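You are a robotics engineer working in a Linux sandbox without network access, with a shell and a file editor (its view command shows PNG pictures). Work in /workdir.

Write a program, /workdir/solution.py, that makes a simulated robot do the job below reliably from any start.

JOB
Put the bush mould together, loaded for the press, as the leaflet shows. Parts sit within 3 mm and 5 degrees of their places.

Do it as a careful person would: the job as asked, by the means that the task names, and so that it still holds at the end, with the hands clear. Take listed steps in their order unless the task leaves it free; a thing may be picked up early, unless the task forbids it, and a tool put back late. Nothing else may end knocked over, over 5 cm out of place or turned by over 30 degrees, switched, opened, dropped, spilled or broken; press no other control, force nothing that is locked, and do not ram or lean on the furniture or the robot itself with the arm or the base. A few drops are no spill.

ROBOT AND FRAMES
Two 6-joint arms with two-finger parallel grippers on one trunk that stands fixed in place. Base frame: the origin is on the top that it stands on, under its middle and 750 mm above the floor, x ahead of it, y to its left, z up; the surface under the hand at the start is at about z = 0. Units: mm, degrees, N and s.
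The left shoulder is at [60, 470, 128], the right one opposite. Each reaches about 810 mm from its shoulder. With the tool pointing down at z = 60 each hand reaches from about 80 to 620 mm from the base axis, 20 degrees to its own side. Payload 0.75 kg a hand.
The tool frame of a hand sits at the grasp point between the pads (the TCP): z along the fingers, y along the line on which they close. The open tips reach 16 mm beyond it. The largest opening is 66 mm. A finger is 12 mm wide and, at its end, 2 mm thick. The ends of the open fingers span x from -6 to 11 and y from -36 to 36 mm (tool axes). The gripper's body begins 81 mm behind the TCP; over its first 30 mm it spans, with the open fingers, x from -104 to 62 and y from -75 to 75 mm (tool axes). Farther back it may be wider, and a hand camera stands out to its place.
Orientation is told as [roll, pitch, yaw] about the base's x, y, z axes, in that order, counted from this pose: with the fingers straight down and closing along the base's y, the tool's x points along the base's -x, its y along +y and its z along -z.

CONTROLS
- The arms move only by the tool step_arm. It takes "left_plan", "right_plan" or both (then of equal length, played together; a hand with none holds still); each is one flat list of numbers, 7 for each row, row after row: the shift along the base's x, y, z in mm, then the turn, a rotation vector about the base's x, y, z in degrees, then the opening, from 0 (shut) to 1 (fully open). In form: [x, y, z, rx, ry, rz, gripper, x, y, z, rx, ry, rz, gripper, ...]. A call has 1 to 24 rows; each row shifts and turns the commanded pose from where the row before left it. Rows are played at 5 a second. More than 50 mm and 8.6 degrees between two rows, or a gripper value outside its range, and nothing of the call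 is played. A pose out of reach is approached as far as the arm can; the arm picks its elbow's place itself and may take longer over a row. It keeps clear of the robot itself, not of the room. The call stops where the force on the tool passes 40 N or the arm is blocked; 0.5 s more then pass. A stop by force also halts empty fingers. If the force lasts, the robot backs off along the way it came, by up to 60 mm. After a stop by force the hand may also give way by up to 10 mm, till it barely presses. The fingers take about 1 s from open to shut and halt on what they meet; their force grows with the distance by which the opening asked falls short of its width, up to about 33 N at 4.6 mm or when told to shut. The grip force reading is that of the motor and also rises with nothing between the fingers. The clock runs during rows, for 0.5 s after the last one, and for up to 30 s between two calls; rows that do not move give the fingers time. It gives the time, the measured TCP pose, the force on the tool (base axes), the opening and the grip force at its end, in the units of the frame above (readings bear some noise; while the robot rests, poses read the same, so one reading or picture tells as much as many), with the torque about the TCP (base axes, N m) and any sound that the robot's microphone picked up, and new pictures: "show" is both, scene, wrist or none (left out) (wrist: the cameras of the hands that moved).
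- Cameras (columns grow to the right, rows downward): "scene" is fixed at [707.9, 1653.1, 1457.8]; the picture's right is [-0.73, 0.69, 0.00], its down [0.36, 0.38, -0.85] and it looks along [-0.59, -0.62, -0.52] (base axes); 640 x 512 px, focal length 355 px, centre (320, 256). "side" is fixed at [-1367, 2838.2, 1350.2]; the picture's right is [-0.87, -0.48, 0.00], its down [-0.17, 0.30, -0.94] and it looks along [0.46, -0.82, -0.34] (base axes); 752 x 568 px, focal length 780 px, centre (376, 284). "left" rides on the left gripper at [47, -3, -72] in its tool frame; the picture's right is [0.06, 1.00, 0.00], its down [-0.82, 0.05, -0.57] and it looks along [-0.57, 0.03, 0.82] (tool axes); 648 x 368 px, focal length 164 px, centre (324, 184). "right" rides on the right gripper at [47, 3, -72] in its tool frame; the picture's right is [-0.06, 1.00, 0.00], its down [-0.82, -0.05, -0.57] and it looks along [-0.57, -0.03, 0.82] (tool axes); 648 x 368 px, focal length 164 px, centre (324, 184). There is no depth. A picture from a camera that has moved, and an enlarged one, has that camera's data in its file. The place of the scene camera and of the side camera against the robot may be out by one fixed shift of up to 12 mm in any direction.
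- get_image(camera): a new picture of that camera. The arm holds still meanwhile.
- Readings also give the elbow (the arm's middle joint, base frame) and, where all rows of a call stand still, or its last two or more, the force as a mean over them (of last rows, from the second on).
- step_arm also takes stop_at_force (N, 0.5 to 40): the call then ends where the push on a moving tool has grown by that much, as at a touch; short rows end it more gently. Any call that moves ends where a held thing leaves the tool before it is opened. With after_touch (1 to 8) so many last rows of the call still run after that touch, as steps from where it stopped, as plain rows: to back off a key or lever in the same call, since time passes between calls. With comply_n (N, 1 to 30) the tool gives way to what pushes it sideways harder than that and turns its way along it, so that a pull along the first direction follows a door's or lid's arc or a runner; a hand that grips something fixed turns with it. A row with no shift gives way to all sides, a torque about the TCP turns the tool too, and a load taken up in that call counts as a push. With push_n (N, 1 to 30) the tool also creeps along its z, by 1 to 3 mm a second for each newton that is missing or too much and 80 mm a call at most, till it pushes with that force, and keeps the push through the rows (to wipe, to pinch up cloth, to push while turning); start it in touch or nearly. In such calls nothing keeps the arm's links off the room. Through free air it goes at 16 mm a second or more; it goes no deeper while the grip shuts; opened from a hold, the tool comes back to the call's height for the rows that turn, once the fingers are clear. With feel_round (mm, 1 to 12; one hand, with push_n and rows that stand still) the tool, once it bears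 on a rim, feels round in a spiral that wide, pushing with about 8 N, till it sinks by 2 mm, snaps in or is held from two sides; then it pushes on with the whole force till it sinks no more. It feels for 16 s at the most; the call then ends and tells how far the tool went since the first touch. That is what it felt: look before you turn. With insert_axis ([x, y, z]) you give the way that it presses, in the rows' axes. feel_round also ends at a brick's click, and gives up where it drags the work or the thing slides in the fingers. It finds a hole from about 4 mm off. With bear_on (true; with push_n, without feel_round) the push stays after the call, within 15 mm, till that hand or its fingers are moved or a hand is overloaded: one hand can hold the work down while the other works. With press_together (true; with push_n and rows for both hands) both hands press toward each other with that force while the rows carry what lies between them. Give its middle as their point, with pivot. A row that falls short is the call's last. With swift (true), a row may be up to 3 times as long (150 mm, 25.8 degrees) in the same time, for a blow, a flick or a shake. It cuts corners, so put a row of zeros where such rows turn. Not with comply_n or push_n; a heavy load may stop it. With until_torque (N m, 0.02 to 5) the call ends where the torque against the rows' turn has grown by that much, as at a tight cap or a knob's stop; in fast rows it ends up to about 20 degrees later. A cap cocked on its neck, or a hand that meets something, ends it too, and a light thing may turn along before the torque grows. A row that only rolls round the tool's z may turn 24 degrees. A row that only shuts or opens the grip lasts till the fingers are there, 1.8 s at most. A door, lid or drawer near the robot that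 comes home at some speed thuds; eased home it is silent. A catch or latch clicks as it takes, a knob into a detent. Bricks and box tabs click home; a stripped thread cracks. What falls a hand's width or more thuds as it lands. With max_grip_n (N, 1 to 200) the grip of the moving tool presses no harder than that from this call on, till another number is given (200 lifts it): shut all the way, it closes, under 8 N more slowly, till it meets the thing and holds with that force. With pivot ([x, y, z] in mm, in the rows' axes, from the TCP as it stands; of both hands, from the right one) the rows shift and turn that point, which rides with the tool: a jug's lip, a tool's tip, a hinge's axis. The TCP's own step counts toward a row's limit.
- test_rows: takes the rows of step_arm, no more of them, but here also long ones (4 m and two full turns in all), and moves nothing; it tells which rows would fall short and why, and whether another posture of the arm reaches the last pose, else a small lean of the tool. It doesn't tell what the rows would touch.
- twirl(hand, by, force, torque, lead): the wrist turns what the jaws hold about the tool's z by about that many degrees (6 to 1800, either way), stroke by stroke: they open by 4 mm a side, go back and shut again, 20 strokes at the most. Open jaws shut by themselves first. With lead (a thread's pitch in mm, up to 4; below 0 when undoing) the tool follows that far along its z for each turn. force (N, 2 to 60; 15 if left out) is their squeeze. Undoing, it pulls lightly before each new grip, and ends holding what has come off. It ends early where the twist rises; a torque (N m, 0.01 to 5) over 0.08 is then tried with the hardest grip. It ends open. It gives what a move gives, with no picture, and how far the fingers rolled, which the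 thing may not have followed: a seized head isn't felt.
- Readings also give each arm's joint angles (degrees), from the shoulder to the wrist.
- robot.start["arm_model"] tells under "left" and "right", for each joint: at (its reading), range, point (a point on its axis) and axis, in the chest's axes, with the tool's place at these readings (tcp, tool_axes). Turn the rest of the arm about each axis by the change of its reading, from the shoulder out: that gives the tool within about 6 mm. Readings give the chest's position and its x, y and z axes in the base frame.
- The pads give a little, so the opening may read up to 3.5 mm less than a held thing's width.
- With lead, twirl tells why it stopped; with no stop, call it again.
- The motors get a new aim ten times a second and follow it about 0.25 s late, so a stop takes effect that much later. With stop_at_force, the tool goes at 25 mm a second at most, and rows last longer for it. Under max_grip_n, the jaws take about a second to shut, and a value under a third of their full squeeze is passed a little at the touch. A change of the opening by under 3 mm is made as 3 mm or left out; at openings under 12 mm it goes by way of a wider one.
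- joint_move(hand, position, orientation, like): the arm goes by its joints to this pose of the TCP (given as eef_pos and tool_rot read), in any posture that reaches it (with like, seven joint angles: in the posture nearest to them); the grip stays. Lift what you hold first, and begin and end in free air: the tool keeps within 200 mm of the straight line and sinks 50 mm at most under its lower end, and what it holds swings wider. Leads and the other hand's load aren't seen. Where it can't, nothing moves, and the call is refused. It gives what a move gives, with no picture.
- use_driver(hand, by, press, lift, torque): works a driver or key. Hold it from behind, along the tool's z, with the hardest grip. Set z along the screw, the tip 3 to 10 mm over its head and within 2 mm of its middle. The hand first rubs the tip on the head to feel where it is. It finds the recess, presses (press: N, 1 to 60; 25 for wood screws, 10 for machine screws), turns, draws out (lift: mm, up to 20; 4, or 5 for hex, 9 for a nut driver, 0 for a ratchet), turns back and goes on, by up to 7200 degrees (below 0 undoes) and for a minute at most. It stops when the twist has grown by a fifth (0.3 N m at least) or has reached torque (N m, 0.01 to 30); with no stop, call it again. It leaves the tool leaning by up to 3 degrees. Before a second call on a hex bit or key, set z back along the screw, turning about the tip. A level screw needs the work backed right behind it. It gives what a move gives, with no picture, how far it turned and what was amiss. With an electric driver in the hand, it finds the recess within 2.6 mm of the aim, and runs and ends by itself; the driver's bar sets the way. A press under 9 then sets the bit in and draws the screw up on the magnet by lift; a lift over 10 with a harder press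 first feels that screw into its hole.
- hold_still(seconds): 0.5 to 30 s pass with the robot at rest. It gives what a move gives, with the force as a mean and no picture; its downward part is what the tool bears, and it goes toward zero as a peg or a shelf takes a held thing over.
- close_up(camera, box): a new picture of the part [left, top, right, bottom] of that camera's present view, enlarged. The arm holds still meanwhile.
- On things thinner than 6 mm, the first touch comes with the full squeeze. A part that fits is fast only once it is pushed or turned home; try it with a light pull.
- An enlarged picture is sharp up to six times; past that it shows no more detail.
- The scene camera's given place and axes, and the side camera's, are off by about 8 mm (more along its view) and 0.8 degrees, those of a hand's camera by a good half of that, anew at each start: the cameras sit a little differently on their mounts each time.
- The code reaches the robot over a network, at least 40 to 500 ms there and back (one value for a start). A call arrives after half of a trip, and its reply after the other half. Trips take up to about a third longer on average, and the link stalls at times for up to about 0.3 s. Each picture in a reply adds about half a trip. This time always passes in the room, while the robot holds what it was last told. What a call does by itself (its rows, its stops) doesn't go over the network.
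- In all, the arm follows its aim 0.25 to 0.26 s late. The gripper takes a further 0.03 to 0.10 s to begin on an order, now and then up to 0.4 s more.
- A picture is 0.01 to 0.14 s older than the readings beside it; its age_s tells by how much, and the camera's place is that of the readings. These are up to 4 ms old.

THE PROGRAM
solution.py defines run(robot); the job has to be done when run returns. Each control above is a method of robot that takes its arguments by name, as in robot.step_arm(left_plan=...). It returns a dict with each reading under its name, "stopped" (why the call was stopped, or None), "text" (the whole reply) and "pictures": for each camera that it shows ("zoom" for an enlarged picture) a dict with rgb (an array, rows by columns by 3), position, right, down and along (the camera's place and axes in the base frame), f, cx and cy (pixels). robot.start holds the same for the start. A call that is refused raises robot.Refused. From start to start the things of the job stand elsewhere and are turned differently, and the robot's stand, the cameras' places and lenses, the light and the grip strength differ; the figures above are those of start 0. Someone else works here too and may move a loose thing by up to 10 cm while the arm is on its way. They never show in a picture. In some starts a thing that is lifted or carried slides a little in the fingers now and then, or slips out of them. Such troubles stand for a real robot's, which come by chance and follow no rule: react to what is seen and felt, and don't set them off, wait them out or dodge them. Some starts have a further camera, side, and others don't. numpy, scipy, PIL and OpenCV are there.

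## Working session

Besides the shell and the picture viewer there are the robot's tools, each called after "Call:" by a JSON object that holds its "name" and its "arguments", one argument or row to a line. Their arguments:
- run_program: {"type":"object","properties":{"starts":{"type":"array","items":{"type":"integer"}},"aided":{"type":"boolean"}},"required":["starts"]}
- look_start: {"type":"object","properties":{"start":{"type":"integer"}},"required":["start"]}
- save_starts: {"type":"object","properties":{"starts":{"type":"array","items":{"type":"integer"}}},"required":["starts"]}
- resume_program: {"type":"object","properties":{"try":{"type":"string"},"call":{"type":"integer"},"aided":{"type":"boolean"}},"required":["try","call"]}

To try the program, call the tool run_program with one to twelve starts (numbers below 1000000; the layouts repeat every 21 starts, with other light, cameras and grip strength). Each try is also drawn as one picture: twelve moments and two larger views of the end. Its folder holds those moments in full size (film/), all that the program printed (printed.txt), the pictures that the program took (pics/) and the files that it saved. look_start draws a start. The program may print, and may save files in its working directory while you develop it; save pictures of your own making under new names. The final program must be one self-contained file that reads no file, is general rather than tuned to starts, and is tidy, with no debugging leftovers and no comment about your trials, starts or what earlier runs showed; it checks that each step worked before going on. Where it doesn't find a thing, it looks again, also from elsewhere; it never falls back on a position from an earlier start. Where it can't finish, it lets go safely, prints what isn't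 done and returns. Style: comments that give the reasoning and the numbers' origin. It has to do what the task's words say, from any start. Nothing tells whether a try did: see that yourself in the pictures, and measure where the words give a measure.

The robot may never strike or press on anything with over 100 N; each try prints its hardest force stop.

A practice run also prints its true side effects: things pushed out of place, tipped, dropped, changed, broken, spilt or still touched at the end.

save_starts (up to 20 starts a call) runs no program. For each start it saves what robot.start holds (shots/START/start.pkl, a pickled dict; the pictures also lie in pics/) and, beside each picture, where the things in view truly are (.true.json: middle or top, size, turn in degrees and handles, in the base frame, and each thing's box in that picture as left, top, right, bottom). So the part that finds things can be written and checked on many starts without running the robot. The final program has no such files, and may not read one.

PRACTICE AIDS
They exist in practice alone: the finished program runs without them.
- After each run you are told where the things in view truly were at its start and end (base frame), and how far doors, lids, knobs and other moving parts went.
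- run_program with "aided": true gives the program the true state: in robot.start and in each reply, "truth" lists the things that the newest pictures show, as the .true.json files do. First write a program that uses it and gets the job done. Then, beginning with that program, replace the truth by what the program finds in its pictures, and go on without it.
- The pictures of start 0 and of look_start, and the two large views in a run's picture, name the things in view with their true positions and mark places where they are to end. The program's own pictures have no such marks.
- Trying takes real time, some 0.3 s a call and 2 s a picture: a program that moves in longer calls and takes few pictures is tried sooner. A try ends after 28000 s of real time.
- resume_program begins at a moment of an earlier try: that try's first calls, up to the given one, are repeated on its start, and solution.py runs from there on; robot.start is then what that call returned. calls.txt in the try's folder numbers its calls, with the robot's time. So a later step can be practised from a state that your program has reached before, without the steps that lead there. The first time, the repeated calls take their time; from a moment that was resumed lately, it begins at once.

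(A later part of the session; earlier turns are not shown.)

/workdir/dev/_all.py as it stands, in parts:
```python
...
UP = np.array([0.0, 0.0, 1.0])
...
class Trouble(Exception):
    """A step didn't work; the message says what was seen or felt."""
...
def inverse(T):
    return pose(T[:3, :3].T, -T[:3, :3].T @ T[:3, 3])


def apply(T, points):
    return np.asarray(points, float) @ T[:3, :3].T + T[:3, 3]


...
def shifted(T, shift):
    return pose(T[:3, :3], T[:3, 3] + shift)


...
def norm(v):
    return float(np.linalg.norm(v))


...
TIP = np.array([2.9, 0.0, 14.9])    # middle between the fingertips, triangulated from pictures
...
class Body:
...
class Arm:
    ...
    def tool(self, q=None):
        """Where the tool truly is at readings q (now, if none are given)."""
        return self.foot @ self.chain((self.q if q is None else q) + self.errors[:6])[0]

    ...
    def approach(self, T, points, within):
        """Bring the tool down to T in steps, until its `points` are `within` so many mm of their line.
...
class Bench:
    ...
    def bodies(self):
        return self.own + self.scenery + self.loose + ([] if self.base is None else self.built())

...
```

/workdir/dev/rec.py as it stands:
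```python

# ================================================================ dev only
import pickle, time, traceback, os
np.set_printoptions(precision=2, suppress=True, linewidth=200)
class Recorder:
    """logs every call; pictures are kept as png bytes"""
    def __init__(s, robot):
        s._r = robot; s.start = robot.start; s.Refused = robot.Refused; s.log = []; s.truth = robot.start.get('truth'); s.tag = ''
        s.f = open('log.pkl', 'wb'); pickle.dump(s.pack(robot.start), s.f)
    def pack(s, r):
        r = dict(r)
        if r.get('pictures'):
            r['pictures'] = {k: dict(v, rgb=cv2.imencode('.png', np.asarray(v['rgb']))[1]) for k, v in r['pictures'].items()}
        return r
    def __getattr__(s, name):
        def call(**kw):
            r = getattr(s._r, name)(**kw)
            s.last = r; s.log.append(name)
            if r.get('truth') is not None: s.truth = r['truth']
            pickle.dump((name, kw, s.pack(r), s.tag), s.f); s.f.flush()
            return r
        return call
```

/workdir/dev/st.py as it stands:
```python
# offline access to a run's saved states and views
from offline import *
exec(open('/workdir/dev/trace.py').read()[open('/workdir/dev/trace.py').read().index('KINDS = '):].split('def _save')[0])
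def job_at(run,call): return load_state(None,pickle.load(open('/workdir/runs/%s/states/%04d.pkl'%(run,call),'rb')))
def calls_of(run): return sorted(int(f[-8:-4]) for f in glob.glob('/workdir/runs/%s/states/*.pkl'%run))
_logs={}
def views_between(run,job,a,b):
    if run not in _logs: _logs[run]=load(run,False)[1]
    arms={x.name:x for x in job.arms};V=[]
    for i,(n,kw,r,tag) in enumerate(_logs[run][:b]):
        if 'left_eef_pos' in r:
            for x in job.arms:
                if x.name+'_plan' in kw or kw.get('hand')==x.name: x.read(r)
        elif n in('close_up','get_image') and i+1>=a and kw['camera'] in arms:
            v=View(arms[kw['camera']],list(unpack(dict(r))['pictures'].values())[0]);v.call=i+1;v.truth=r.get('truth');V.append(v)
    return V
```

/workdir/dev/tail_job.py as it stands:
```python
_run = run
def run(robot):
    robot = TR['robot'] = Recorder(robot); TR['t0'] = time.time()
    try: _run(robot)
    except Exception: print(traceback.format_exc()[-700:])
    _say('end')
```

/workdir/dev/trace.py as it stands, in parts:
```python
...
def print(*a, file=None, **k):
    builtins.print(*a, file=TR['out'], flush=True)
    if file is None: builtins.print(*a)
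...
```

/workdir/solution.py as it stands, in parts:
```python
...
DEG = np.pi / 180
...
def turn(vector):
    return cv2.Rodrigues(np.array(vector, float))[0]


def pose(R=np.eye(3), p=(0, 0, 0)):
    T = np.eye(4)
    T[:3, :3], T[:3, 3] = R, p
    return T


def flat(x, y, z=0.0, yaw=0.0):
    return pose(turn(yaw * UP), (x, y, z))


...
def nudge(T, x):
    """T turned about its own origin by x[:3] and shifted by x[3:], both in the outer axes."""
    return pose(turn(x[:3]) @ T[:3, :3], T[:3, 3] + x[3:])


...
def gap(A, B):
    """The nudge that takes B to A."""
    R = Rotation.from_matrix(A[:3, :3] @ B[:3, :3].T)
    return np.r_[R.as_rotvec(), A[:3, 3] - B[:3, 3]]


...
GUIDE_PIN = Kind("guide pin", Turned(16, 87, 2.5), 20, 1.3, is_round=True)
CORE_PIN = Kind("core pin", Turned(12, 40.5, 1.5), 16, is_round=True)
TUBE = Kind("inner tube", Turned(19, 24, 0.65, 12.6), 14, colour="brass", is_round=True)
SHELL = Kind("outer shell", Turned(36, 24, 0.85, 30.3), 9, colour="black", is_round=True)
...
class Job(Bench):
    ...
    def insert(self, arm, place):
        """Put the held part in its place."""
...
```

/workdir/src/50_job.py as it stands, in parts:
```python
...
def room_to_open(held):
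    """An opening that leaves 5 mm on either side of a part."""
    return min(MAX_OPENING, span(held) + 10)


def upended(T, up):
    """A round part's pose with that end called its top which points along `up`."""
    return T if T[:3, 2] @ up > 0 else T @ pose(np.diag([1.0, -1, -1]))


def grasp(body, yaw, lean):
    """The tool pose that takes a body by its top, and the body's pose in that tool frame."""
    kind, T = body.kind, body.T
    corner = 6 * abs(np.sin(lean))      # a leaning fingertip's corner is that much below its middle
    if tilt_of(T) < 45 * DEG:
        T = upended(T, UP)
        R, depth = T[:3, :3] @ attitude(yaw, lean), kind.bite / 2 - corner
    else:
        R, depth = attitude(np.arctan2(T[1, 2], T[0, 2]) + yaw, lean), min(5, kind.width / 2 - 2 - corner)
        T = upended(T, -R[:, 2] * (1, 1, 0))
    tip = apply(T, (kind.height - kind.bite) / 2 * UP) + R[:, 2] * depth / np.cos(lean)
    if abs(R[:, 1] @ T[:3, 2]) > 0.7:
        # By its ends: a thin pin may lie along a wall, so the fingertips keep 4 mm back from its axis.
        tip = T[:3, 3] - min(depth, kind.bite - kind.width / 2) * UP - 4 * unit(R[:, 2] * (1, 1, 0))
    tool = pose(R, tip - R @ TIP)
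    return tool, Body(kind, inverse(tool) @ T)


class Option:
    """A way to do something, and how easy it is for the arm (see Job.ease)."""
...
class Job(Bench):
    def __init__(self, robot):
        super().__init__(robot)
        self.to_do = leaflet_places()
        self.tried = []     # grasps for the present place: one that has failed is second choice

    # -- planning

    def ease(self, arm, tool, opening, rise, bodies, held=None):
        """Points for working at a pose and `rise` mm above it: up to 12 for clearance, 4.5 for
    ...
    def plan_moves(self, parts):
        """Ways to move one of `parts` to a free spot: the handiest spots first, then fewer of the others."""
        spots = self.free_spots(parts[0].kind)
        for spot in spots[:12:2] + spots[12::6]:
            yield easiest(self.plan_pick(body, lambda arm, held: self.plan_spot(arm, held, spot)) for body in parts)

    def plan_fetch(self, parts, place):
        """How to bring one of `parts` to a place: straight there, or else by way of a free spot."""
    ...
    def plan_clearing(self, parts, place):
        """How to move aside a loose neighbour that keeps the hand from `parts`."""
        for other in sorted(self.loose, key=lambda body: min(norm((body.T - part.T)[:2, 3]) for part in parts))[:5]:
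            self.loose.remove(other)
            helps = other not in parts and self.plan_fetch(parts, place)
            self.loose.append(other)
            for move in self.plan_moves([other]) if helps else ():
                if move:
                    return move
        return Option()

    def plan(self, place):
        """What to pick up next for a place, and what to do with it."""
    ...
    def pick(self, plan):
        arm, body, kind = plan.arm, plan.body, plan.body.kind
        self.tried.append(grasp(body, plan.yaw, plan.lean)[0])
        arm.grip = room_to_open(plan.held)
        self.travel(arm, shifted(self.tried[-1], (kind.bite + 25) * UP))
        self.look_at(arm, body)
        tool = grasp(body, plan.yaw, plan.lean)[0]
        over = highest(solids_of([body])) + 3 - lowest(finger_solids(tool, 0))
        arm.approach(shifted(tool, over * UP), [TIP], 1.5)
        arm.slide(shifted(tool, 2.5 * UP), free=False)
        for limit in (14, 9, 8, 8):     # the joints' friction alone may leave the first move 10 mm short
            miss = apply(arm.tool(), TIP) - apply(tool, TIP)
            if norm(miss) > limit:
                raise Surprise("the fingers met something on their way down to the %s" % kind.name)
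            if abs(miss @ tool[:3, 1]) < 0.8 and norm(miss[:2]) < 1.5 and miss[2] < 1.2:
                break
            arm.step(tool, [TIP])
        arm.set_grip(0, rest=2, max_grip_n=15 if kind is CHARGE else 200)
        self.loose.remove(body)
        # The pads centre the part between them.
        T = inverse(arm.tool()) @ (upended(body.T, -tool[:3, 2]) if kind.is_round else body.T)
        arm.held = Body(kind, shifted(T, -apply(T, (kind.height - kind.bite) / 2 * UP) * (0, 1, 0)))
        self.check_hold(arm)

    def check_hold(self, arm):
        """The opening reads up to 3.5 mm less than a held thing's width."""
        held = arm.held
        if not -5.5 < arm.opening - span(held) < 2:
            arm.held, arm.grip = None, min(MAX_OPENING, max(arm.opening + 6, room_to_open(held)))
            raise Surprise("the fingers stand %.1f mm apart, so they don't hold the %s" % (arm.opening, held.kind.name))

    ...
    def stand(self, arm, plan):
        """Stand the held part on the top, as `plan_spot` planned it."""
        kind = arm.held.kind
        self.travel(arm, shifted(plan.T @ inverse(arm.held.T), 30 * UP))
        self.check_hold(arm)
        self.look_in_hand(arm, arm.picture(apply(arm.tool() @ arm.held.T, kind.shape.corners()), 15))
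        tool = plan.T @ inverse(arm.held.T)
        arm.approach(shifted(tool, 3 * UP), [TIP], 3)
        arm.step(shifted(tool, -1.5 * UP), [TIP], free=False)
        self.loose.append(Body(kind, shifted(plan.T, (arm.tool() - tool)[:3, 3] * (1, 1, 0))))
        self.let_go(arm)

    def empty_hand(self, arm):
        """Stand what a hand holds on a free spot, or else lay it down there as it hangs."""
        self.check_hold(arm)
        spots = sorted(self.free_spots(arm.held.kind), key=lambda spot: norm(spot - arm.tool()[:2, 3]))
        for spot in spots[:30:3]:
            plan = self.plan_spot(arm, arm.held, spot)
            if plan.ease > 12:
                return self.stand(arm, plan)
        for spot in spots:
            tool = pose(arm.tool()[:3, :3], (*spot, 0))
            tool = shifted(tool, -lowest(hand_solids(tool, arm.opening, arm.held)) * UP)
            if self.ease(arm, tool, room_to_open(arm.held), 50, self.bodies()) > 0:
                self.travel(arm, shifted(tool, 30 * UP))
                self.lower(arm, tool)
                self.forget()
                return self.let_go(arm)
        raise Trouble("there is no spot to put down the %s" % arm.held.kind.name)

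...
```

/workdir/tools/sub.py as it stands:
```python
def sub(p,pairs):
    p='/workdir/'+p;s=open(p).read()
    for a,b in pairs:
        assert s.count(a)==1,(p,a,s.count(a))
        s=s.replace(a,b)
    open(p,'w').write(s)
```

```bash
cd /workdir; cp dev/src_065/50_job.py src/50_job.py; grep -n "47 N\|INJECT\|BY ENDS" runs/065_start400/trace.txt | cut -c1-200; n=$(grep -n "47 N" runs/065_start400/trace.txt | head -1 | cut -d: -f1); sed -n "$((n-32)),$((n+3))p" runs/065_start400/trace.txt | cut -c1-220; cat src/15_parts.py
```

```text
133:[ 229  462s] INJECT laid core pin [206. 101.   6.] tilt 90
144:[ 247  499s] INJECT at wall core pin [232. -31.   6.]
148:[ 310  674s]    moves core pin BY ENDS
157:[ 328  743s]   ! step the right arm was stopped: stopped in row 3 (right hand): the force on the tool passed its limit at 47 N (the readings are from after the stop); the commanded pose is now the
158:[ 328  743s]   ! approach the right arm was stopped: stopped in row 3 (right hand): the force on the tool passed its limit at 47 N (the readings are from after the stop); the commanded pose is now
159:[ 328  743s]   ! stand the right arm was stopped: stopped in row 3 (right hand): the force on the tool passed its limit at 47 N (the readings are from after the stop); the commanded pose is now th
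160:[ 328  743s]   ! fill the right arm was stopped: stopped in row 3 (right hand): the force on the tool passed its limit at 47 N (the readings are from after the stop); the commanded pose is now the
161:Trying again: the right arm was stopped: stopped in row 3 (right hand): the force on the tool passed its limit at 47 N (the readings are from after the stop); the commanded pose is now the measure
247:[ 471 1090s] INJECT laid inner tube [180.  75.  10.] tilt 90
258:[ 489 1130s] INJECT at wall inner tube [229. -30.  10.]
262:[ 552 1300s]    moves inner tube BY ENDS
410:[ 758 1918s] INJECT laid outer shell [130. 124.  18.] tilt 90
[ 217  435s]     step off 1.55 z 41.6 [0.5 0.1 0.3] deg [0.4 1.4 0. ] mm F [0.2 0.8 1.9] 
[ 218  436s]     step off 0.61 z 39.7 [-0.3  0.4  0.2] deg [ 0.5 -0.4 -1.8] mm F [-0.1 -1.1  0.4] 
[ 219  437s]   picked: opening 10.5 off [ 0.4 -0.4  0.1] deg [-1.7 -0.  -1.6] mm
[ 222  451s]   in hand [-0.1  0.2  0.1] deg [-0.2  0.2 -0. ] mm
[ 224  455s]     step off 0.45 z 17.4 [-0.3  0.  -0.1] deg [-0.1 -0.4  0.1] mm F [-0.3 -1.   2.6] 
[ 225  457s]     step off 1.09 z 13.2 [ 0.  -0.1  0.1] deg [ 0.9  0.7 -1.1] mm F [ 0.5 -2.5  1.6] 
[ 226  458s]     step off 1.27 z 13.1 [ 0.1 -0.2  0.1] deg [1.  0.7 3.3] mm F [-1.2  6.1  7.8] 
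[ 229  462s]   stood #15 merits 0.70/89
[ 229  462s] INJECT laid core pin [206. 101.   6.] tilt 90
[ 232  469s]   look [ 0.  -0.   0.4] deg [-1.8  2.3  0.2] mm #16 merits 0.65/130
[ 234  472s]     step off 1.04 z 36.4 [0.2 0.3 0.1] deg [-0.4  0.9  0.1] mm F [ 0.4 -1.2  2. ] 
[ 235  473s]     step off 0.06 z 33.8 [-0.  -0.2 -0.1] deg [-0.   0.1  0.5] mm F [-0.5 -0.7  3.2] 
[ 237  475s]     step off 0.75 z 19.3 [-0.2 -0.  -0.3] deg [-0.5 -0.5 -0.3] mm F [-0.6 -1.4  3. ] 
[ 238  477s]   picked: opening 39.3 off [-0.3  0.2 -0.4] deg [ -0.7 -12.2  -0.7] mm
[ 240  486s]   in hand [-0.   0.   0.2] deg [-0.2 -0.   1.7] mm
[ 242  491s]     step off 1.68 z 24.0 [ 0.2 -0.   0.1] deg [ 0.4  1.6 -1.7] mm F [-0.3  2.9  1. ] 
[ 243  492s]     step off 0.08 z 21.1 [-0.  -0.1 -0.1] deg [ 0.  -0.  -1.6] mm F [0.3 0.2 1.1] 
[ 244  494s]     step off 0.76 z 18.9 [-0.2  0.  -0.1] deg [-0.4 -0.6  0.8] mm F [-0.7  4.5  1.2] 
[ 247  499s]   stood #17 merits 0.54/79
[ 247  499s] INJECT at wall core pin [232. -31.   6.]
[ 279  581s] stock: missing ['core pin'] [285.7 -31.1] [('pin block', [410, -32, 11]), ('leaflet', [507, -77, 1]), ('leaflet', [496, 680, 0]), ('cavity plate', [85, -205, 13]), ('pot plate', [336, -303, 11]), ('plunger p
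[ 310  671s] stock: missing [] [285.9 -31.1] [('pin block', [410, -32, 11]), ('leaflet', [506, -77, 2]), ('leaflet', [728, 444, 0]), ('cavity plate', [85, -205, 13]), ('pot plate', [336, -303, 10]), ('plunger plate', [43
[ 310  674s] PLAN core pin -47.0 right from [235. -18.] ease 11.0/11.9 lean -25 RELAY
[ 310  674s]    moves core pin BY ENDS
[ 313  702s]     travel off [-0.7  0.3 -0. ] deg [ 0.1 -0.7 -8. ] mm
[ 314  702s]   look [-0.   0.  -0.3] deg [-1.2  0.3  0.1] mm #18 merits 0.65/130
[ 316  705s]     step off 0.47 z 34.0 [ 0.1 -0.   0.1] deg [ 0.1 -0.5 -0.1] mm F [0.5 1.4 2.1] 
[ 317  706s]     step off 0.16 z 31.2 [ 0.2 -0.1  0.2] deg [-0.   0.1  0.1] mm F [0.6 1.2 1.4] 
[ 319  708s]     step off 0.82 z 17.3 [0.1 0.2 0.1] deg [-0.7  0.3  0.1] mm F [-0.1  0.8  2.6] 
[ 320  710s]   picked: opening 39.3 off [  76.1   -0.3 -163.1] deg [  0.3 -12.2  -0.7] mm
[ 325  735s]   in hand [ 0.1 -0.  -0.1] deg [-0.3  0.2  0.1] mm
[ 327  741s]     step off 7.29 z 28.7 [ 0.9  2.7 -2.3] deg [ 7.1  0.5 12.9] mm F [ -4.8 -15.2  22.5] 
[ 328  743s]   ! step the right arm was stopped: stopped in row 3 (right hand): the force on the tool passed its limit at 47 N (the readings are from after the stop); the commanded pose is now the measured one #19 merits
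[ 328  743s]   ! approach the right arm was stopped: stopped in row 3 (right hand): the force on the tool passed its limit at 47 N (the readings are from after the stop); the commanded pose is now the measured one 
[ 328  743s]   ! stand the right arm was stopped: stopped in row 3 (right hand): the force on the tool passed its limit at 47 N (the readings are from after the stop); the commanded pose is now the measured one 
[ 328  743s]   ! fill the right arm was stopped: stopped in row 3 (right hand): the force on the tool passed its limit at 47 N (the readings are from after the stop); the commanded pose is now the measured one 
# ---------------------------------------------------------------- the kit
# Sizes are those of the kit's parts, measured in enlarged pictures to about 0.2 mm.

class Kind:
    """A sort of thing. Its frame is at its middle, z up as it sits in the mould.

    `bite` is how far down from its top the fingertips take it; `weight` is in N; `gripped` is
    the shape of a soft thing between the fingers.
    """

    def __init__(self, name, shape, bite=0.0, weight=0.0, colour=None, is_round=False, gripped=None):
        self.name, self.shape, self.bite, self.weight = name, shape, bite, weight
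        self.colour, self.is_round, self.gripped = colour, is_round, gripped or shape
        self.length, self.width, self.height = np.ptp(shape.corners(), axis=0)
        self.rest = flat(0, 0, -shape.corners()[:, 2].min())


class Body:
    def __init__(self, kind, T):
        self.kind, self.shape, self.T = kind, kind.shape, T


GUIDE_X, CORE_X, CHARGE_X = (86, -86), (47, 0, -47), (28.5, -28.5)
HOLE_DEPTH, POT_DEPTH, POT = 16.5, 16.0, (119.5, 37.2)


def holes(xs, diameter):
    return [(x, diameter) for x in xs]


def pot_plate_shape():
    shape, (x, y) = plate_shape(204, 56, -10, 10, holes(GUIDE_X, 17.4)), np.array(POT) / 2
    rim = np.array([(x, y, 10), (x, -y, 10), (-x, -y, 10), (-x, y, 10)])
    for i in range(4):
        shape.line(rim[i - 1], rim[i], UP, UP)
    shape.solids = [cuboid((-102, 102), (-28, 28), (-10, 10 - POT_DEPTH))]
    for side in (1, -1):
        shape.solids += [cuboid((side * x, side * 102), (-28, 28), (-10, 10)),
                         cuboid((-x, x), (side * y, side * 28), (-10, 10))]
    return shape


def plunger_plate_shape():
    shape = plate_shape(204, 56, 1, 11, holes(GUIDE_X, 17.4))
    shape.solids.append(cuboid((-59, 59), (-18, 18), (-11, 1)))
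    return shape


def leaflet_shape():
    """An A3 sheet with a printed frame, leaning back on a prop; x points away from the reader."""
    shape, rise, front = Shape(4.0), unit(np.array([135.0, 0, 265])), (-0.89, 0, 0.45)
    for margin in (0, 8.5):
        ends = [margin * rise + (0, side * (210 - margin), 0) for side in (1, -1)]
        shape.line(*ends, front, front)
        for end in ends:
            shape.line(end, end + 250 * rise, front, front)
    shape.solids.append(Solid([(x, y, z) for x, z in ((-3, 0), (132, 265), (193, 0)) for y in (-213, 213)]))
    return shape


def solid_shape(*solids):
    shape = Shape(0)
    shape.solids = list(solids)
    return shape


BASE = Kind("mould base", plate_shape(220, 90, -12, 12, holes(GUIDE_X, 16.9) + holes(CORE_X, 12.9)))
GUIDE_PIN = Kind("guide pin", Turned(16, 87, 2.5), 20, 1.3, is_round=True)
CORE_PIN = Kind("core pin", Turned(12, 40.5, 1.5), 16, is_round=True)
TUBE = Kind("inner tube", Turned(19, 24, 0.65, 12.6), 14, colour="brass", is_round=True)
SHELL = Kind("outer shell", Turned(36, 24, 0.85, 30.3), 9, colour="black", is_round=True)
CAVITY_PLATE = Kind("cavity plate", plate_shape(204, 56, -12, 12, holes(GUIDE_X, 17.4) + holes(CORE_X, 37.4)), 18, 4.9)
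POT_PLATE = Kind("pot plate", pot_plate_shape(), 16, 4.4)
PLUNGER_PLATE = Kind("plunger plate", plunger_plate_shape(), 14, 4.4)
CHARGE = Kind("rubber charge", slab_shape((52, 29, 12), 2), 6.5, colour="black", gripped=slab_shape((52, 28.35, 12), 2))
LEAFLET = Kind("leaflet", leaflet_shape())
BLOCK = Kind("pin block", plate_shape(250, 48, -10, 10, []))
BLOCK_PLACES = [flat(x, 0, -4 + GUIDE_PIN.height / 2) for x in (104, -104)]
MAST = Kind("mast", solid_shape(post((0, 0, 49), (0, 52, 49)), post((0, 50, 43), (0, 118, 34)),
                                post((0, 100, 24), (-150, 620, 24))))
# With the margin that the robot's own guard keeps round it, as test_rows tells it.
ARM_FOOT = Kind("arm's foot", solid_shape(post((0, 0, 112), (0, 110, 112), (0, 145, 100), (0, 185, 76), (0, 205, 40))))
```

```bash
cd /workdir/tools; python3 - <<'E'
from sub import sub
sub('src/50_job.py',[
("""        T = upended(T, -R[:, 2] * (1, 1, 0))
""","""        T = upended(T, R[:, 1] - R[:, 2] * (1, 1, 0))   # its top is towards the hand, or at one pad
"""),
("""        tool = grasp(body, plan.yaw, plan.lean)[0]
        over =""","""        tool, held = grasp(body, plan.yaw, plan.lean)
        over ="""),
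("""        T = inverse(arm.tool()) @ (upended(body.T, -tool[:3, 2]) if kind.is_round else body.T)
        arm.held = Body(kind, shifted(T, -apply(T, (kind.height - kind.bite) / 2 * UP) * (0, 1, 0)))
""","""        planned = inverse(arm.tool()) @ tool
        arm.held, self.put_downs = Body(kind, shifted(planned @ held.T, -apply(planned, TIP) * (0, 1, 0))), 0
"""),
("""        self.tried = []     # grasps for the present place: one that has failed is second choice
""","""        self.tried = []     # grasps for the present place: one that has failed is second choice
        self.put_downs = 0  # tries at emptying the hand since the last grasp
"""),
("""        tool = plan.T @ inverse(arm.held.T)
        arm.approach(shifted(tool, 3 * UP), [TIP], 3)
""","""        tool = plan.T @ inverse(arm.held.T)
        if self.ease(arm, tool, room_to_open(arm.held), 30, self.bodies()) == -np.inf:
            raise Trouble("the %s can't be put down there as it sits in the hand" % kind.name)
        arm.approach(shifted(tool, 3 * UP), [TIP], 3)
"""),
("""        \"\"\"Stand what a hand holds on a free spot, or else lay it down there as it hangs.\"\"\"
        self.check_hold(arm)
""","""        \"\"\"Stand what a hand holds on a free spot; failing that twice, lay it down there as it hangs.\"\"\"
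        self.check_hold(arm)
        self.put_downs += 1
"""),
("""        for spot in spots[:30:3]:
""","""        for spot in spots[:30:3] if self.put_downs <= 2 else ():
"""),
("""        for other in sorted(self.loose, key=lambda body: min(norm((body.T - part.T)[:2, 3]) for part in parts))[:5]:
            self.loose.remove(other)
            helps = other not in parts and self.plan_fetch(parts, place)
            self.loose.append(other)
            for move in self.plan_moves([other]) if helps else ():
                if move:
                    return move
        return Option()
""","""        others = [body for body in self.loose if body not in parts]
        for other in sorted(others, key=lambda body: min(norm((body.T - part.T)[:2, 3]) for part in parts))[:4]:
            self.loose.remove(other)
            helps = self.plan_fetch(parts, place)
            self.loose.append(other)
            move = helps and next(filter(None, self.plan_moves([other])), None)
            if move:
                return move
        return Option()
"""),
])
E
cd ..; grep -n "^TIP" src/*.py; cat dev/trace.py | sed -n 1,200p | cut -c1-220
```

```text
src/10_geom.py:280:TIP = np.array([2.9, 0.0, 14.9])    # middle between the fingertips, triangulated from pictures
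# tracing: wraps Job methods, prints what they measured, saves annotated pictures
import builtins, sys
def print(*a, file=None, **k):
    builtins.print(*a, file=TR['out'], flush=True)
    if file is None: builtins.print(*a)
TR = dict(out=open('trace.txt', 'w'), n=0, dir='ann', t0=time.time(), robot=None, fits=[])
def _say(*a): print('[%4d %4.0fs]' % (len(TR['robot'].log) if hasattr(TR['robot'], 'f') else TR['robot'].i, time.time() - TR['t0']), *a, flush=True, file=TR['out'])
def _fmt(g): return '%s deg %s mm' % ((g[:3] / DEG).round(1), g[3:].round(1))
_fit = fit
def fit(shape, T, views, spread, reach=2.0, slop=0.25, others=(), prior=None):
    m = _fit(shape, T, views, spread, reach, slop, others, prior)
    if len(views) == 1: TR['fits'].append((shape, m, views[0], others, reach))
    return m
def _flush(name):
    fits, TR['fits'] = TR['fits'], []
    views = list(dict.fromkeys(f[2] for f in fits)); out = []
    for v in views:
        im = v.rgb.copy()
        for shape in dict.fromkeys(f[0] for f in fits if f[2] is v):
            _, m, _, others, _ = max((f for f in fits if f[0] is shape and f[2] is v), key=lambda f: f[1].merit())
            out.append('%.2f/%d' % (m.merit(), m.count))
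            P, uv, n = v.samples(shape, m.T, others)
            if len(P):
                off, st = v.edge_peaks(uv, n, 4); w = (st * np.exp(-.5 * (off / max(1, .25 * v.scale(m.T[:3, 3]))) ** 2)).max(1)
                for p, k in zip(uv, w): cv2.circle(im, (int(round(p[0])), int(round(p[1]))), 1, (0, 255, 0) if k > .4 else (255, 0, 0), -1)
        im = im[::-1, ::-1].copy(); cv2.putText(im, '%03d %s' % (TR['n'], name), (4, 16), 0, .5, (255, 0, 255), 1, cv2.LINE_AA)
        os.makedirs(TR['dir'], exist_ok=True); cv2.imwrite('%s/%03d_%s.jpg' % (TR['dir'], TR['n'], name.replace(' ', '_')), im[..., ::-1], [1, 92]); TR['n'] += 1
    return '#%d merits %s' % (TR['n'] - 1, ' '.join(out))
def _wrap(cls, name, after=None, before=None):
    f = getattr(cls, name)
    def g(self, *a, **k):
        ctx = before(self, *a) if before else None
        try: r = f(self, *a, **k)
        except Trouble as e:
            _say('  !', name, e, _flush(name + ' FAIL') if TR['fits'] else ''); raise
        if after: after(self, r, ctx, *a)
        return r
    setattr(cls, name, g)
def _cal(s, r, c): TR['fits'] = []; _say('calibrated', s.base[:2, 3].round(1), round(yaw_of(s.base) / DEG, 1), [(a.errors / np.r_[[DEG]*9, 1, 1, 1, [DEG]*3, 1, 1, 1]).round(1).tolist() for a in s.arms])
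_wrap(Bench, 'calibrate', _cal)
def _id(s, r, c, *a): TR['fits'] = []; _say('stock: missing', [k.name for k in r], s.base[:2, 3].round(1), [(b.kind.name, b.T[:3, 3].round().astype(int).tolist()) + (('lying',) if tilt_of(b.T) > .5 else ()) for b in s.sc
_wrap(Bench, 'identify', _id)
_wrap(Job, 'plan', lambda s, p, c, pl: _say('PLAN', pl.kind.name, pl.T[0, 3], p.arm.name, 'from', p.body.T[:2, 3].round(), 'ease %.1f/%.1f lean %d' % (p.ease, p.then.ease, round(p.lean / DEG)), '' if hasattr(p.then, 'sea
_wrap(Job, 'look_at', lambda s, r, c, arm, b: _say('  look', _fmt(gap(b.T, c)), _flush('look ' + b.kind.name)), lambda s, arm, b: b.T)
_wrap(Job, 'pick', lambda s, r, c, p: _say('  picked: opening %.1f' % p.arm.opening, 'off', _fmt(gap(p.arm.held.T, grasp(p.body, p.yaw, p.lean)[1].T))))
_wrap(Job, 'look_in_hand', lambda s, r, c, arm, *a: _say('  in hand', _fmt(gap(arm.held.T, c))), lambda s, arm, *a: arm.held.T)
_wrap(Job, 'aim', lambda s, r, c, arm, pl: _say('  aim: base', _fmt(gap(r[1], s.base)), _flush('aim ' + pl.kind.name), (arm.q / DEG).round()))
_wrap(Arm, 'approach', lambda s, r, c, T, *a: None)
_wrap(Arm, 'step', lambda s, r, c, T, P, *a: _say('    step off %.2f z %.1f' % (s.off_line(T, P), s.tool()[2, 3]), _fmt(gap(s.tool(), T)), 'F', s.force, a[1:] or ''))
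_wrap(Arm, 'slide', lambda s, r, c, T, *a: _say('    slide z %.1f' % s.tool()[2, 3], _fmt(gap(s.tool(), T)), 'F', s.force, a[2:]) if len(a) > 2 else None)
_wrap(Job, 'lower', lambda s, r, c, arm, T, *a: _say('  lower:', r, _fmt(gap(arm.tool(), T)), 'F', arm.force))
def _meas(s, m, c, arm, pl):
    ms = [f[1] for f in TR['fits'] if f[0] is pl.kind.shape]
    _say('  SITS', pl.kind.name, _fmt(gap(m.T, pl.body.T)), 'home %.2f raised %.2f' % (ms[0].merit(), best(ms[1:]).merit()))
    TR['fits'] = [f for f in TR['fits'] if f[0] is not pl.kind.shape] + [(pl.kind.shape, Match(TR['base'] @ m.T, m.score, m.count)) + f[2:] for f in TR['fits'] if f[1] is m]
    _say('      ', _flush('verify ' + pl.kind.name))
_wrap(Job, 'measure', _meas)
_wrap(Job, 'verify')
_wrap(Job, 'look_at_mould', lambda s, r, *a: TR.update(base=r))
_wrap(Job, 'enter', lambda s, r, c, arm, T, *a: _say('  enter:', r))
_wrap(Job, 'stand', lambda s, r, c, *a: _say('  stood', _flush('stand')))
_wrap(Bench, 'travel', lambda s, r, c, arm, T: _say('    travel off', _fmt(gap(arm.tool(), T))) if norm(gap(arm.tool(), T)[3:]) > 6 else None)

KINDS = {k.name: k for k in list(globals().values()) if isinstance(k, Kind)}
def _pack(b): return None if b is None else (b.kind.name, b.T)
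def _unpack(b): return None if b is None else Body(KINDS[b[0]], b[1])
def dump_state(s):
    arms = [{k: _pack(v) if k == 'held' else v for k, v in a.__dict__.items() if k != 'robot'} for a in s.arms]
    return dict(arms=arms, base=s.base, floor=s.floor, surveys=s.surveys, stock_known=s.stock_known, left=len(s.to_do), placed=s.to_do[0].body is not None, fetched=s.to_do[0].fetched,
                active=s.active and s.active.name, **{k: [_pack(b) for b in getattr(s, k)] for k in ('own', 'mould', 'scenery', 'loose')})
def load_state(robot, d):
    s = Job.__new__(Job); s.robot = robot; s.arms = []; s.tried = []; s.misses = []; s.enough = FOUND
    for a in d['arms']:
        arm = Arm.__new__(Arm); arm.__dict__.update(a, robot=robot, held=_unpack(a['held'])); s.arms.append(arm)
    for k in ('base', 'floor', 'surveys', 'stock_known'): setattr(s, k, d[k])
    for k in ('own', 'mould', 'scenery', 'loose'): setattr(s, k, [_unpack(b) for b in d[k]])
    s.to_do = leaflet_places()[-d['left']:]; s.active = next((a for a in s.arms if a.name == d['active']), None)
    if d['placed']: s.to_do[0].body = s.mould[-1]
    s.to_do[0].fetched = d.get("fetched", False)
    return s
def _save(s, pl):
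    if hasattr(TR['robot'], 'f'):
        os.makedirs('states', exist_ok=True); pickle.dump(dump_state(s), open('states/%04d.pkl' % len(TR['robot'].log), 'wb'))
_wrap(Job, 'fill', None, _save)
def _ch(s, r, c):
    t = TR['robot'].truth if hasattr(TR['robot'], 'f') else None; t = (t['things'] if isinstance(t, dict) else t) or []
    pot = [x for x in t if x['name'] == 'pot plate']
    true = [(apply(inverse(flat(*pot[0]['centre'][:2], 0, yaw_of(s.base))), x['centre'])[:2].round(1).tolist(), float(np.round(wrap(x['yaw'] - yaw_of(s.base) / DEG, 180), 1))) for x in t if x['name'] == 'rubber charge' a
    TR['fits'] = []
    _say('  CHARGES', [((-s.base[:3, :3].T @ d)[:2].round(1).tolist(), float(np.round(wrap(yaw_of(T) - yaw_of(s.base), np.pi) / DEG, 1))) for T, d in r], 'true', true)
_wrap(Job, 'measure_charges', _ch)
_wrap(Job, 'drag', lambda s, r, c, T, d: _say('  dragged', (s.base[:3, :3].T @ d).round(1)))
_wrap(Job, 'thread', lambda s, r, c, *a: _say('  thread:', r, _flush('thread')))
_wrap(Job, 'shove', lambda s, r, c, pl, d: _say('  SHOVED', pl.kind.name, s.active and s.active.name, (s.base[:3, :3].T @ d).round(1)))
```

```bash
cd /workdir; sed -i 's/s.tried = \[\]; s.misses = \[\]/s.tried = []; s.put_downs = 0; s.misses = []/' dev/trace.py; (cat src/[0-9]*.py dev/rec.py dev/trace.py dev/x_wall.py dev/tail_job.py) > solution.py; python3 -m py_compile solution.py; rm -rf __pycache__
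cd dev; cat > /tmp/chk.py <<'E'
import sys; sys.path.insert(0,'/workdir/dev')
from st import *
# grasp's held pose must not depend on small changes of the seen pose
rng=np.random.default_rng(0); worst=0
for kind in (GUIDE_PIN,CORE_PIN,TUBE,SHELL):
  for yaw in (0,90,180,270):
    for lean in (45,-45,33,16,8,-8,-25):
      for _ in range(20):
        b=Body(kind,flat(300,0,0,rng.uniform(0,7))@pose(turn([0,np.pi/2,0]),kind.width/2*UP))
        h=grasp(b,yaw*DEG,lean*DEG)[1]
        b2=Body(kind,nudge(b.T,np.r_[rng.normal(0,1,2)*DEG,rng.normal(0,5)*DEG,rng.normal(0,2,3)]))
        h2=grasp(b2,yaw*DEG,lean*DEG)[1]
        worst=max(worst,norm(gap(h.T,h2.T)[:3])/DEG)
print(worst)
E
python3 /tmp/chk.py
```

```text
4.297376383254804
```

Call:
{"name": "run_program", "arguments": {
  "starts": [400,411,417]
}}

```text
start 400: the program ran to its end; ended at 1278 s after 638 calls; force stops 0; side effects: none; picture: runs/066_start400/film.png
truly, at the start (base frame, mm): mould base middle [290.0, -30.0, 12.0], turned -90.0 degrees; guide pin middle [415.0, 74.0, 50.0], turned -90.0 degrees; guide pin middle [415.0, -134.0, 50.0], turned -90.0 degrees; core pin middle [149.0, 221.0, 20.0], turned 40.0 degrees; inner tube middle [392.0, 156.0, 12.0], turned -160.0 degrees; outer shell middle [333.0, 135.0, 12.0], turned 89.0 degrees; core pin middle [259.0, 166.0, 20.0], turned 63.0 degrees; inner tube middle [209.0, 244.0, 12.0], turned 16.0 degrees; outer shell middle [375.0, 248.0, 12.0], turned 104.0 degrees; core pin middle [363.0, -17.0, 20.0], turned -93.0 degrees; inner tube middle [157.0, 131.0, 12.0], turned -51.0 degrees; outer shell middle [440.0, 340.0, 12.0], turned -17.0 degrees; cavity plate middle [90.0, -205.0, 12.0], turned 119.0 degrees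; pot plate middle [341.0, -302.0, 10.0], turned -99.0 degrees; rubber charge middle [126.0, 22.0, 6.0], turned 176.0 degrees; rubber charge middle [459.0, 226.0, 6.0], turned -43.0 degrees
truly, at the end (base frame, mm): mould base middle [290.0, -30.0, 12.0], turned -90.0 degrees; guide pin middle [290.0, 56.0, 51.0], turned -101.0 degrees; guide pin middle [290.0, -116.0, 51.0], turned -78.0 degrees; core pin middle [290.0, -30.0, 27.0], turned 115.0 degrees; inner tube middle [290.0, 17.0, 36.0], turned 157.0 degrees; outer shell middle [290.0, -77.0, 36.0], turned 68.0 degrees; core pin middle [290.0, 17.0, 27.0], turned 32.0 degrees; inner tube middle [290.0, -30.0, 36.0], turned 15.0 degrees; outer shell middle [289.0, -29.0, 36.0], turned 75.0 degrees; core pin middle [290.0, -77.0, 27.0], turned 163.0 degrees; inner tube middle [290.0, -77.0, 36.0], turned -68.0 degrees; outer shell middle [290.0, 18.0, 36.0], turned -35.0 degrees; cavity plate middle [289.0, -30.0, 36.0], turned 90.0 degrees; pot plate middle [341.0, -302.0, 10.0], turned -99.0 degrees; rubber charge middle [126.0, 22.0, 6.0], turned 176.0 degrees; rubber charge middle [459.0, 226.0, 6.0], turned -43.0 degrees
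Trying again: the fingers met something on their way down to the core pin.
Trying again: the left arm was stopped: stopped in row 7 (left hand): the held thing left the tool; the commanded pose is now the measured one.
Trying again: the fingers stand 0.0 mm apart, so they don't hold the inner tube.
Trying again: the outer shell isn't where it was.
Stopping, as the test ends before the pot plate. Not in the mould: pot plate, rubber charge, rubber charge, plunger plate.

start 411: the program ran to its end; ended at 1370 s after 764 calls; force stops 0; side effects: none; picture: runs/066_start411/film.png
truly, at the start (base frame, mm): mould base middle [290.0, 20.0, 12.0], turned -90.0 degrees; guide pin middle [449.0, 129.0, 50.0], turned -91.0 degrees; guide pin middle [444.0, -79.0, 50.0], turned -91.0 degrees; core pin middle [504.0, -219.0, 20.0], turned 152.0 degrees; inner tube middle [148.0, 129.0, 12.0], turned 174.0 degrees; outer shell middle [169.0, 24.0, 12.0], turned 49.0 degrees; core pin middle [50.0, 182.0, 20.0], turned 77.0 degrees; inner tube middle [379.0, 30.0, 12.0], turned 86.0 degrees; outer shell middle [350.0, 194.0, 12.0], turned -15.0 degrees; core pin middle [68.0, -158.0, 20.0], turned -89.0 degrees; inner tube middle [208.0, 223.0, 12.0], turned -130.0 degrees; outer shell middle [247.0, 330.0, 12.0], turned 73.0 degrees; cavity plate middle [236.0, -230.0, 12.0], turned 93.0 degrees; pot plate middle [325.0, -263.0, 10.0], turned -84.0 degrees; rubber charge middle [360.0, 276.0, 6.0], turned 172.0 degrees; rubber charge middle [511.0, 328.0, 6.0], turned 150.0 degrees
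truly, at the end (base frame, mm): mould base middle [290.0, 20.0, 12.0], turned -90.0 degrees; guide pin middle [290.0, -66.0, 51.0], turned -120.0 degrees; guide pin middle [290.0, 106.0, 51.0], turned -70.0 degrees; core pin middle [290.0, 67.0, 27.0], turned -29.0 degrees; inner tube middle [290.0, -27.0, 36.0], turned 160.0 degrees; outer shell middle [290.0, -28.0, 36.0], turned 65.0 degrees; core pin middle [290.0, -27.0, 27.0], turned 79.0 degrees; inner tube middle [290.0, 67.0, 36.0], turned 151.0 degrees; outer shell middle [290.0, 19.0, 36.0], turned -28.0 degrees; core pin middle [290.0, 20.0, 27.0], turned -121.0 degrees; inner tube middle [290.0, 20.0, 36.0], turned -131.0 degrees; outer shell middle [291.0, 67.0, 36.0], turned 32.0 degrees; cavity plate middle [291.0, 20.0, 36.0], turned 90.0 degrees; pot plate middle [325.0, -263.0, 10.0], turned -84.0 degrees; rubber charge middle [360.0, 276.0, 6.0], turned 172.0 degrees; rubber charge middle [511.0, 328.0, 6.0], turned 150.0 degrees
The guide pin came to rest 23 mm above its place; aiming again.
Trying again: the outer shell can't reach its place as it sits in the hand.
Trying again: the outer shell sits 19.3 mm and 16.9 degrees off its place.
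The outer shell came to rest 22 mm above its place; aiming again.
Stopping, as the test ends before the pot plate. Not in the mould: pot plate, rubber charge, rubber charge, plunger plate.

start 417: the program ran to its end; ended at 1342 s after 720 calls; force stops 0; side effects: none; picture: runs/066_start417/film.png
truly, at the start (base frame, mm): mould base middle [310.0, -5.0, 12.0], turned -88.0 degrees; guide pin middle [406.0, 77.0, 50.0], turned -80.0 degrees; guide pin middle [441.0, -128.0, 50.0], turned -80.0 degrees; core pin middle [428.0, 256.0, 20.0], turned -6.0 degrees; inner tube middle [280.0, 242.0, 12.0], turned 132.0 degrees; outer shell middle [197.0, -104.0, 12.0], turned -167.0 degrees; core pin middle [478.0, 161.0, 20.0], turned -158.0 degrees; inner tube middle [317.0, 138.0, 12.0], turned -72.0 degrees; outer shell middle [370.0, 146.0, 12.0], turned -105.0 degrees; core pin middle [231.0, 61.0, 20.0], turned -146.0 degrees; inner tube middle [376.0, 288.0, 12.0], turned -146.0 degrees; outer shell middle [208.0, 217.0, 12.0], turned 12.0 degrees; cavity plate middle [140.0, -288.0, 12.0], turned -157.0 degrees; pot plate middle [319.0, -282.0, 10.0], turned -103.0 degrees; rubber charge middle [154.0, -2.0, 6.0], turned 156.0 degrees; rubber charge middle [135.0, 109.0, 6.0], turned 16.0 degrees
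truly, at the end (base frame, mm): mould base middle [310.0, -5.0, 12.0], turned -88.0 degrees; guide pin middle [307.0, 81.0, 51.0], turned -93.0 degrees; guide pin middle [313.0, -91.0, 51.0], turned -59.0 degrees; core pin middle [310.0, -5.0, 27.0], turned -32.0 degrees; inner tube middle [310.0, -5.0, 36.0], turned 119.0 degrees; outer shell middle [312.0, -52.0, 36.0], turned -146.0 degrees; core pin middle [308.0, 42.0, 27.0], turned 58.0 degrees; inner tube middle [308.0, 42.0, 36.0], turned -101.0 degrees; outer shell middle [308.0, 42.0, 36.0], turned 154.0 degrees; core pin middle [312.0, -52.0, 27.0], turned 53.0 degrees; inner tube middle [311.0, -52.0, 36.0], turned 157.0 degrees; outer shell middle [310.0, -5.0, 36.0], turned 17.0 degrees; cavity plate middle [310.0, -5.0, 36.0], turned -88.0 degrees; pot plate middle [319.0, -282.0, 10.0], turned -103.0 degrees; rubber charge middle [154.0, -2.0, 6.0], turned 156.0 degrees; rubber charge middle [135.0, 109.0, 6.0], turned 16.0 degrees
Trying again: the inner tube isn't where it was.
Stopping, as the test ends before the pot plate. Not in the mould: pot plate, rubber charge, rubber charge, plunger plate.
```

```bash
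cd /workdir; for s in 400 411 417; do echo "== $s"; grep -n "INJECT\|moves .*BY ENDS\|RELAY\|Trying\|came to rest\|stock: missing \['" runs/066_start$s/trace.txt | cut -c1-170; done
```

```text
== 400
120:Trying again: the fingers met something on their way down to the core pin.
195:Trying again: the left arm was stopped: stopped in row 7 (left hand): the held thing left the tool; the commanded pose is now the measured one.
197:Trying again: the fingers stand 0.0 mm apart, so they don't hold the inner tube.
310:[ 502 1275s] INJECT laid outer shell [130. 124.  18.] tilt 90
321:[ 521 1324s] INJECT at wall outer shell [221. -30.  18.]
323:[ 552 1385s] PLAN outer shell -47.0 right from [224. -31.] ease 14.7/13.4 lean 40 RELAY
324:[ 552 1385s]    moves outer shell BY ENDS
341:Trying again: the outer shell isn't where it was.
== 411
37:The guide pin came to rest 23 mm above its place; aiming again.
134:[ 230  452s] INJECT laid core pin [131. -74.   6.] tilt 90
146:[ 251  497s] INJECT at wall core pin [238.  21.   6.]
148:[ 283  575s] PLAN core pin -47.0 left from [238.  21.] ease 12.1/12.0 lean 25 RELAY
149:[ 283  575s]    moves core pin BY ENDS
232:[ 397  871s] INJECT laid inner tube [180. 125.  10.] tilt 90
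243:[ 415  905s] INJECT at wall inner tube [234.  22.  10.]
245:[ 447  970s] PLAN inner tube -47.0 left from [234.  20.] ease 15.9/16.2 lean 16 RELAY
246:[ 447  970s]    moves inner tube BY ENDS
374:[ 610 1384s] INJECT laid outer shell [156.  23.  18.] tilt 90
385:[ 628 1413s] INJECT at wall outer shell [226.  22.  18.]
387:[ 659 1468s] PLAN outer shell -47.0 right from [227.  21.] ease 14.8/13.7 lean 40 RELAY
388:[ 659 1468s]    moves outer shell BY ENDS
410:Trying again: the outer shell can't reach its place as it sits in the hand.
442:Trying again: the outer shell sits 19.3 mm and 16.9 degrees off its place.
461:The outer shell came to rest 22 mm above its place; aiming again.
== 417
102:[ 197  426s] INJECT laid core pin [205. 150.   6.] tilt 90
113:[ 216  466s] INJECT at wall core pin [254.  -5.   6.]
115:[ 247  528s] PLAN core pin -47.0 right from [255.  -7.] ease 9.5/7.3 lean -25 RELAY
116:[ 247  528s]    moves core pin BY ENDS
203:[ 363  809s] INJECT laid inner tube [179.  51.  10.] tilt 90
218:[ 386  862s] INJECT at wall inner tube [251.  -6.  10.]
220:[ 418  933s] PLAN inner tube -47.0 left from [254.  -6.] ease 11.7/10.1 lean -25 RELAY
221:[ 418  933s]    moves inner tube BY ENDS
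238:Trying again: the inner tube isn't where it was.
364:[ 624 1526s] INJECT laid outer shell [180. 200.  18.] tilt 90
375:[ 643 1568s] INJECT at wall outer shell [242.  -6.  18.]
377:[ 675 1628s] PLAN outer shell -47.0 right from [243.  -7.] ease 15.8/16.4 lean 45 RELAY
378:[ 675 1628s]    moves outer shell BY ENDS
```

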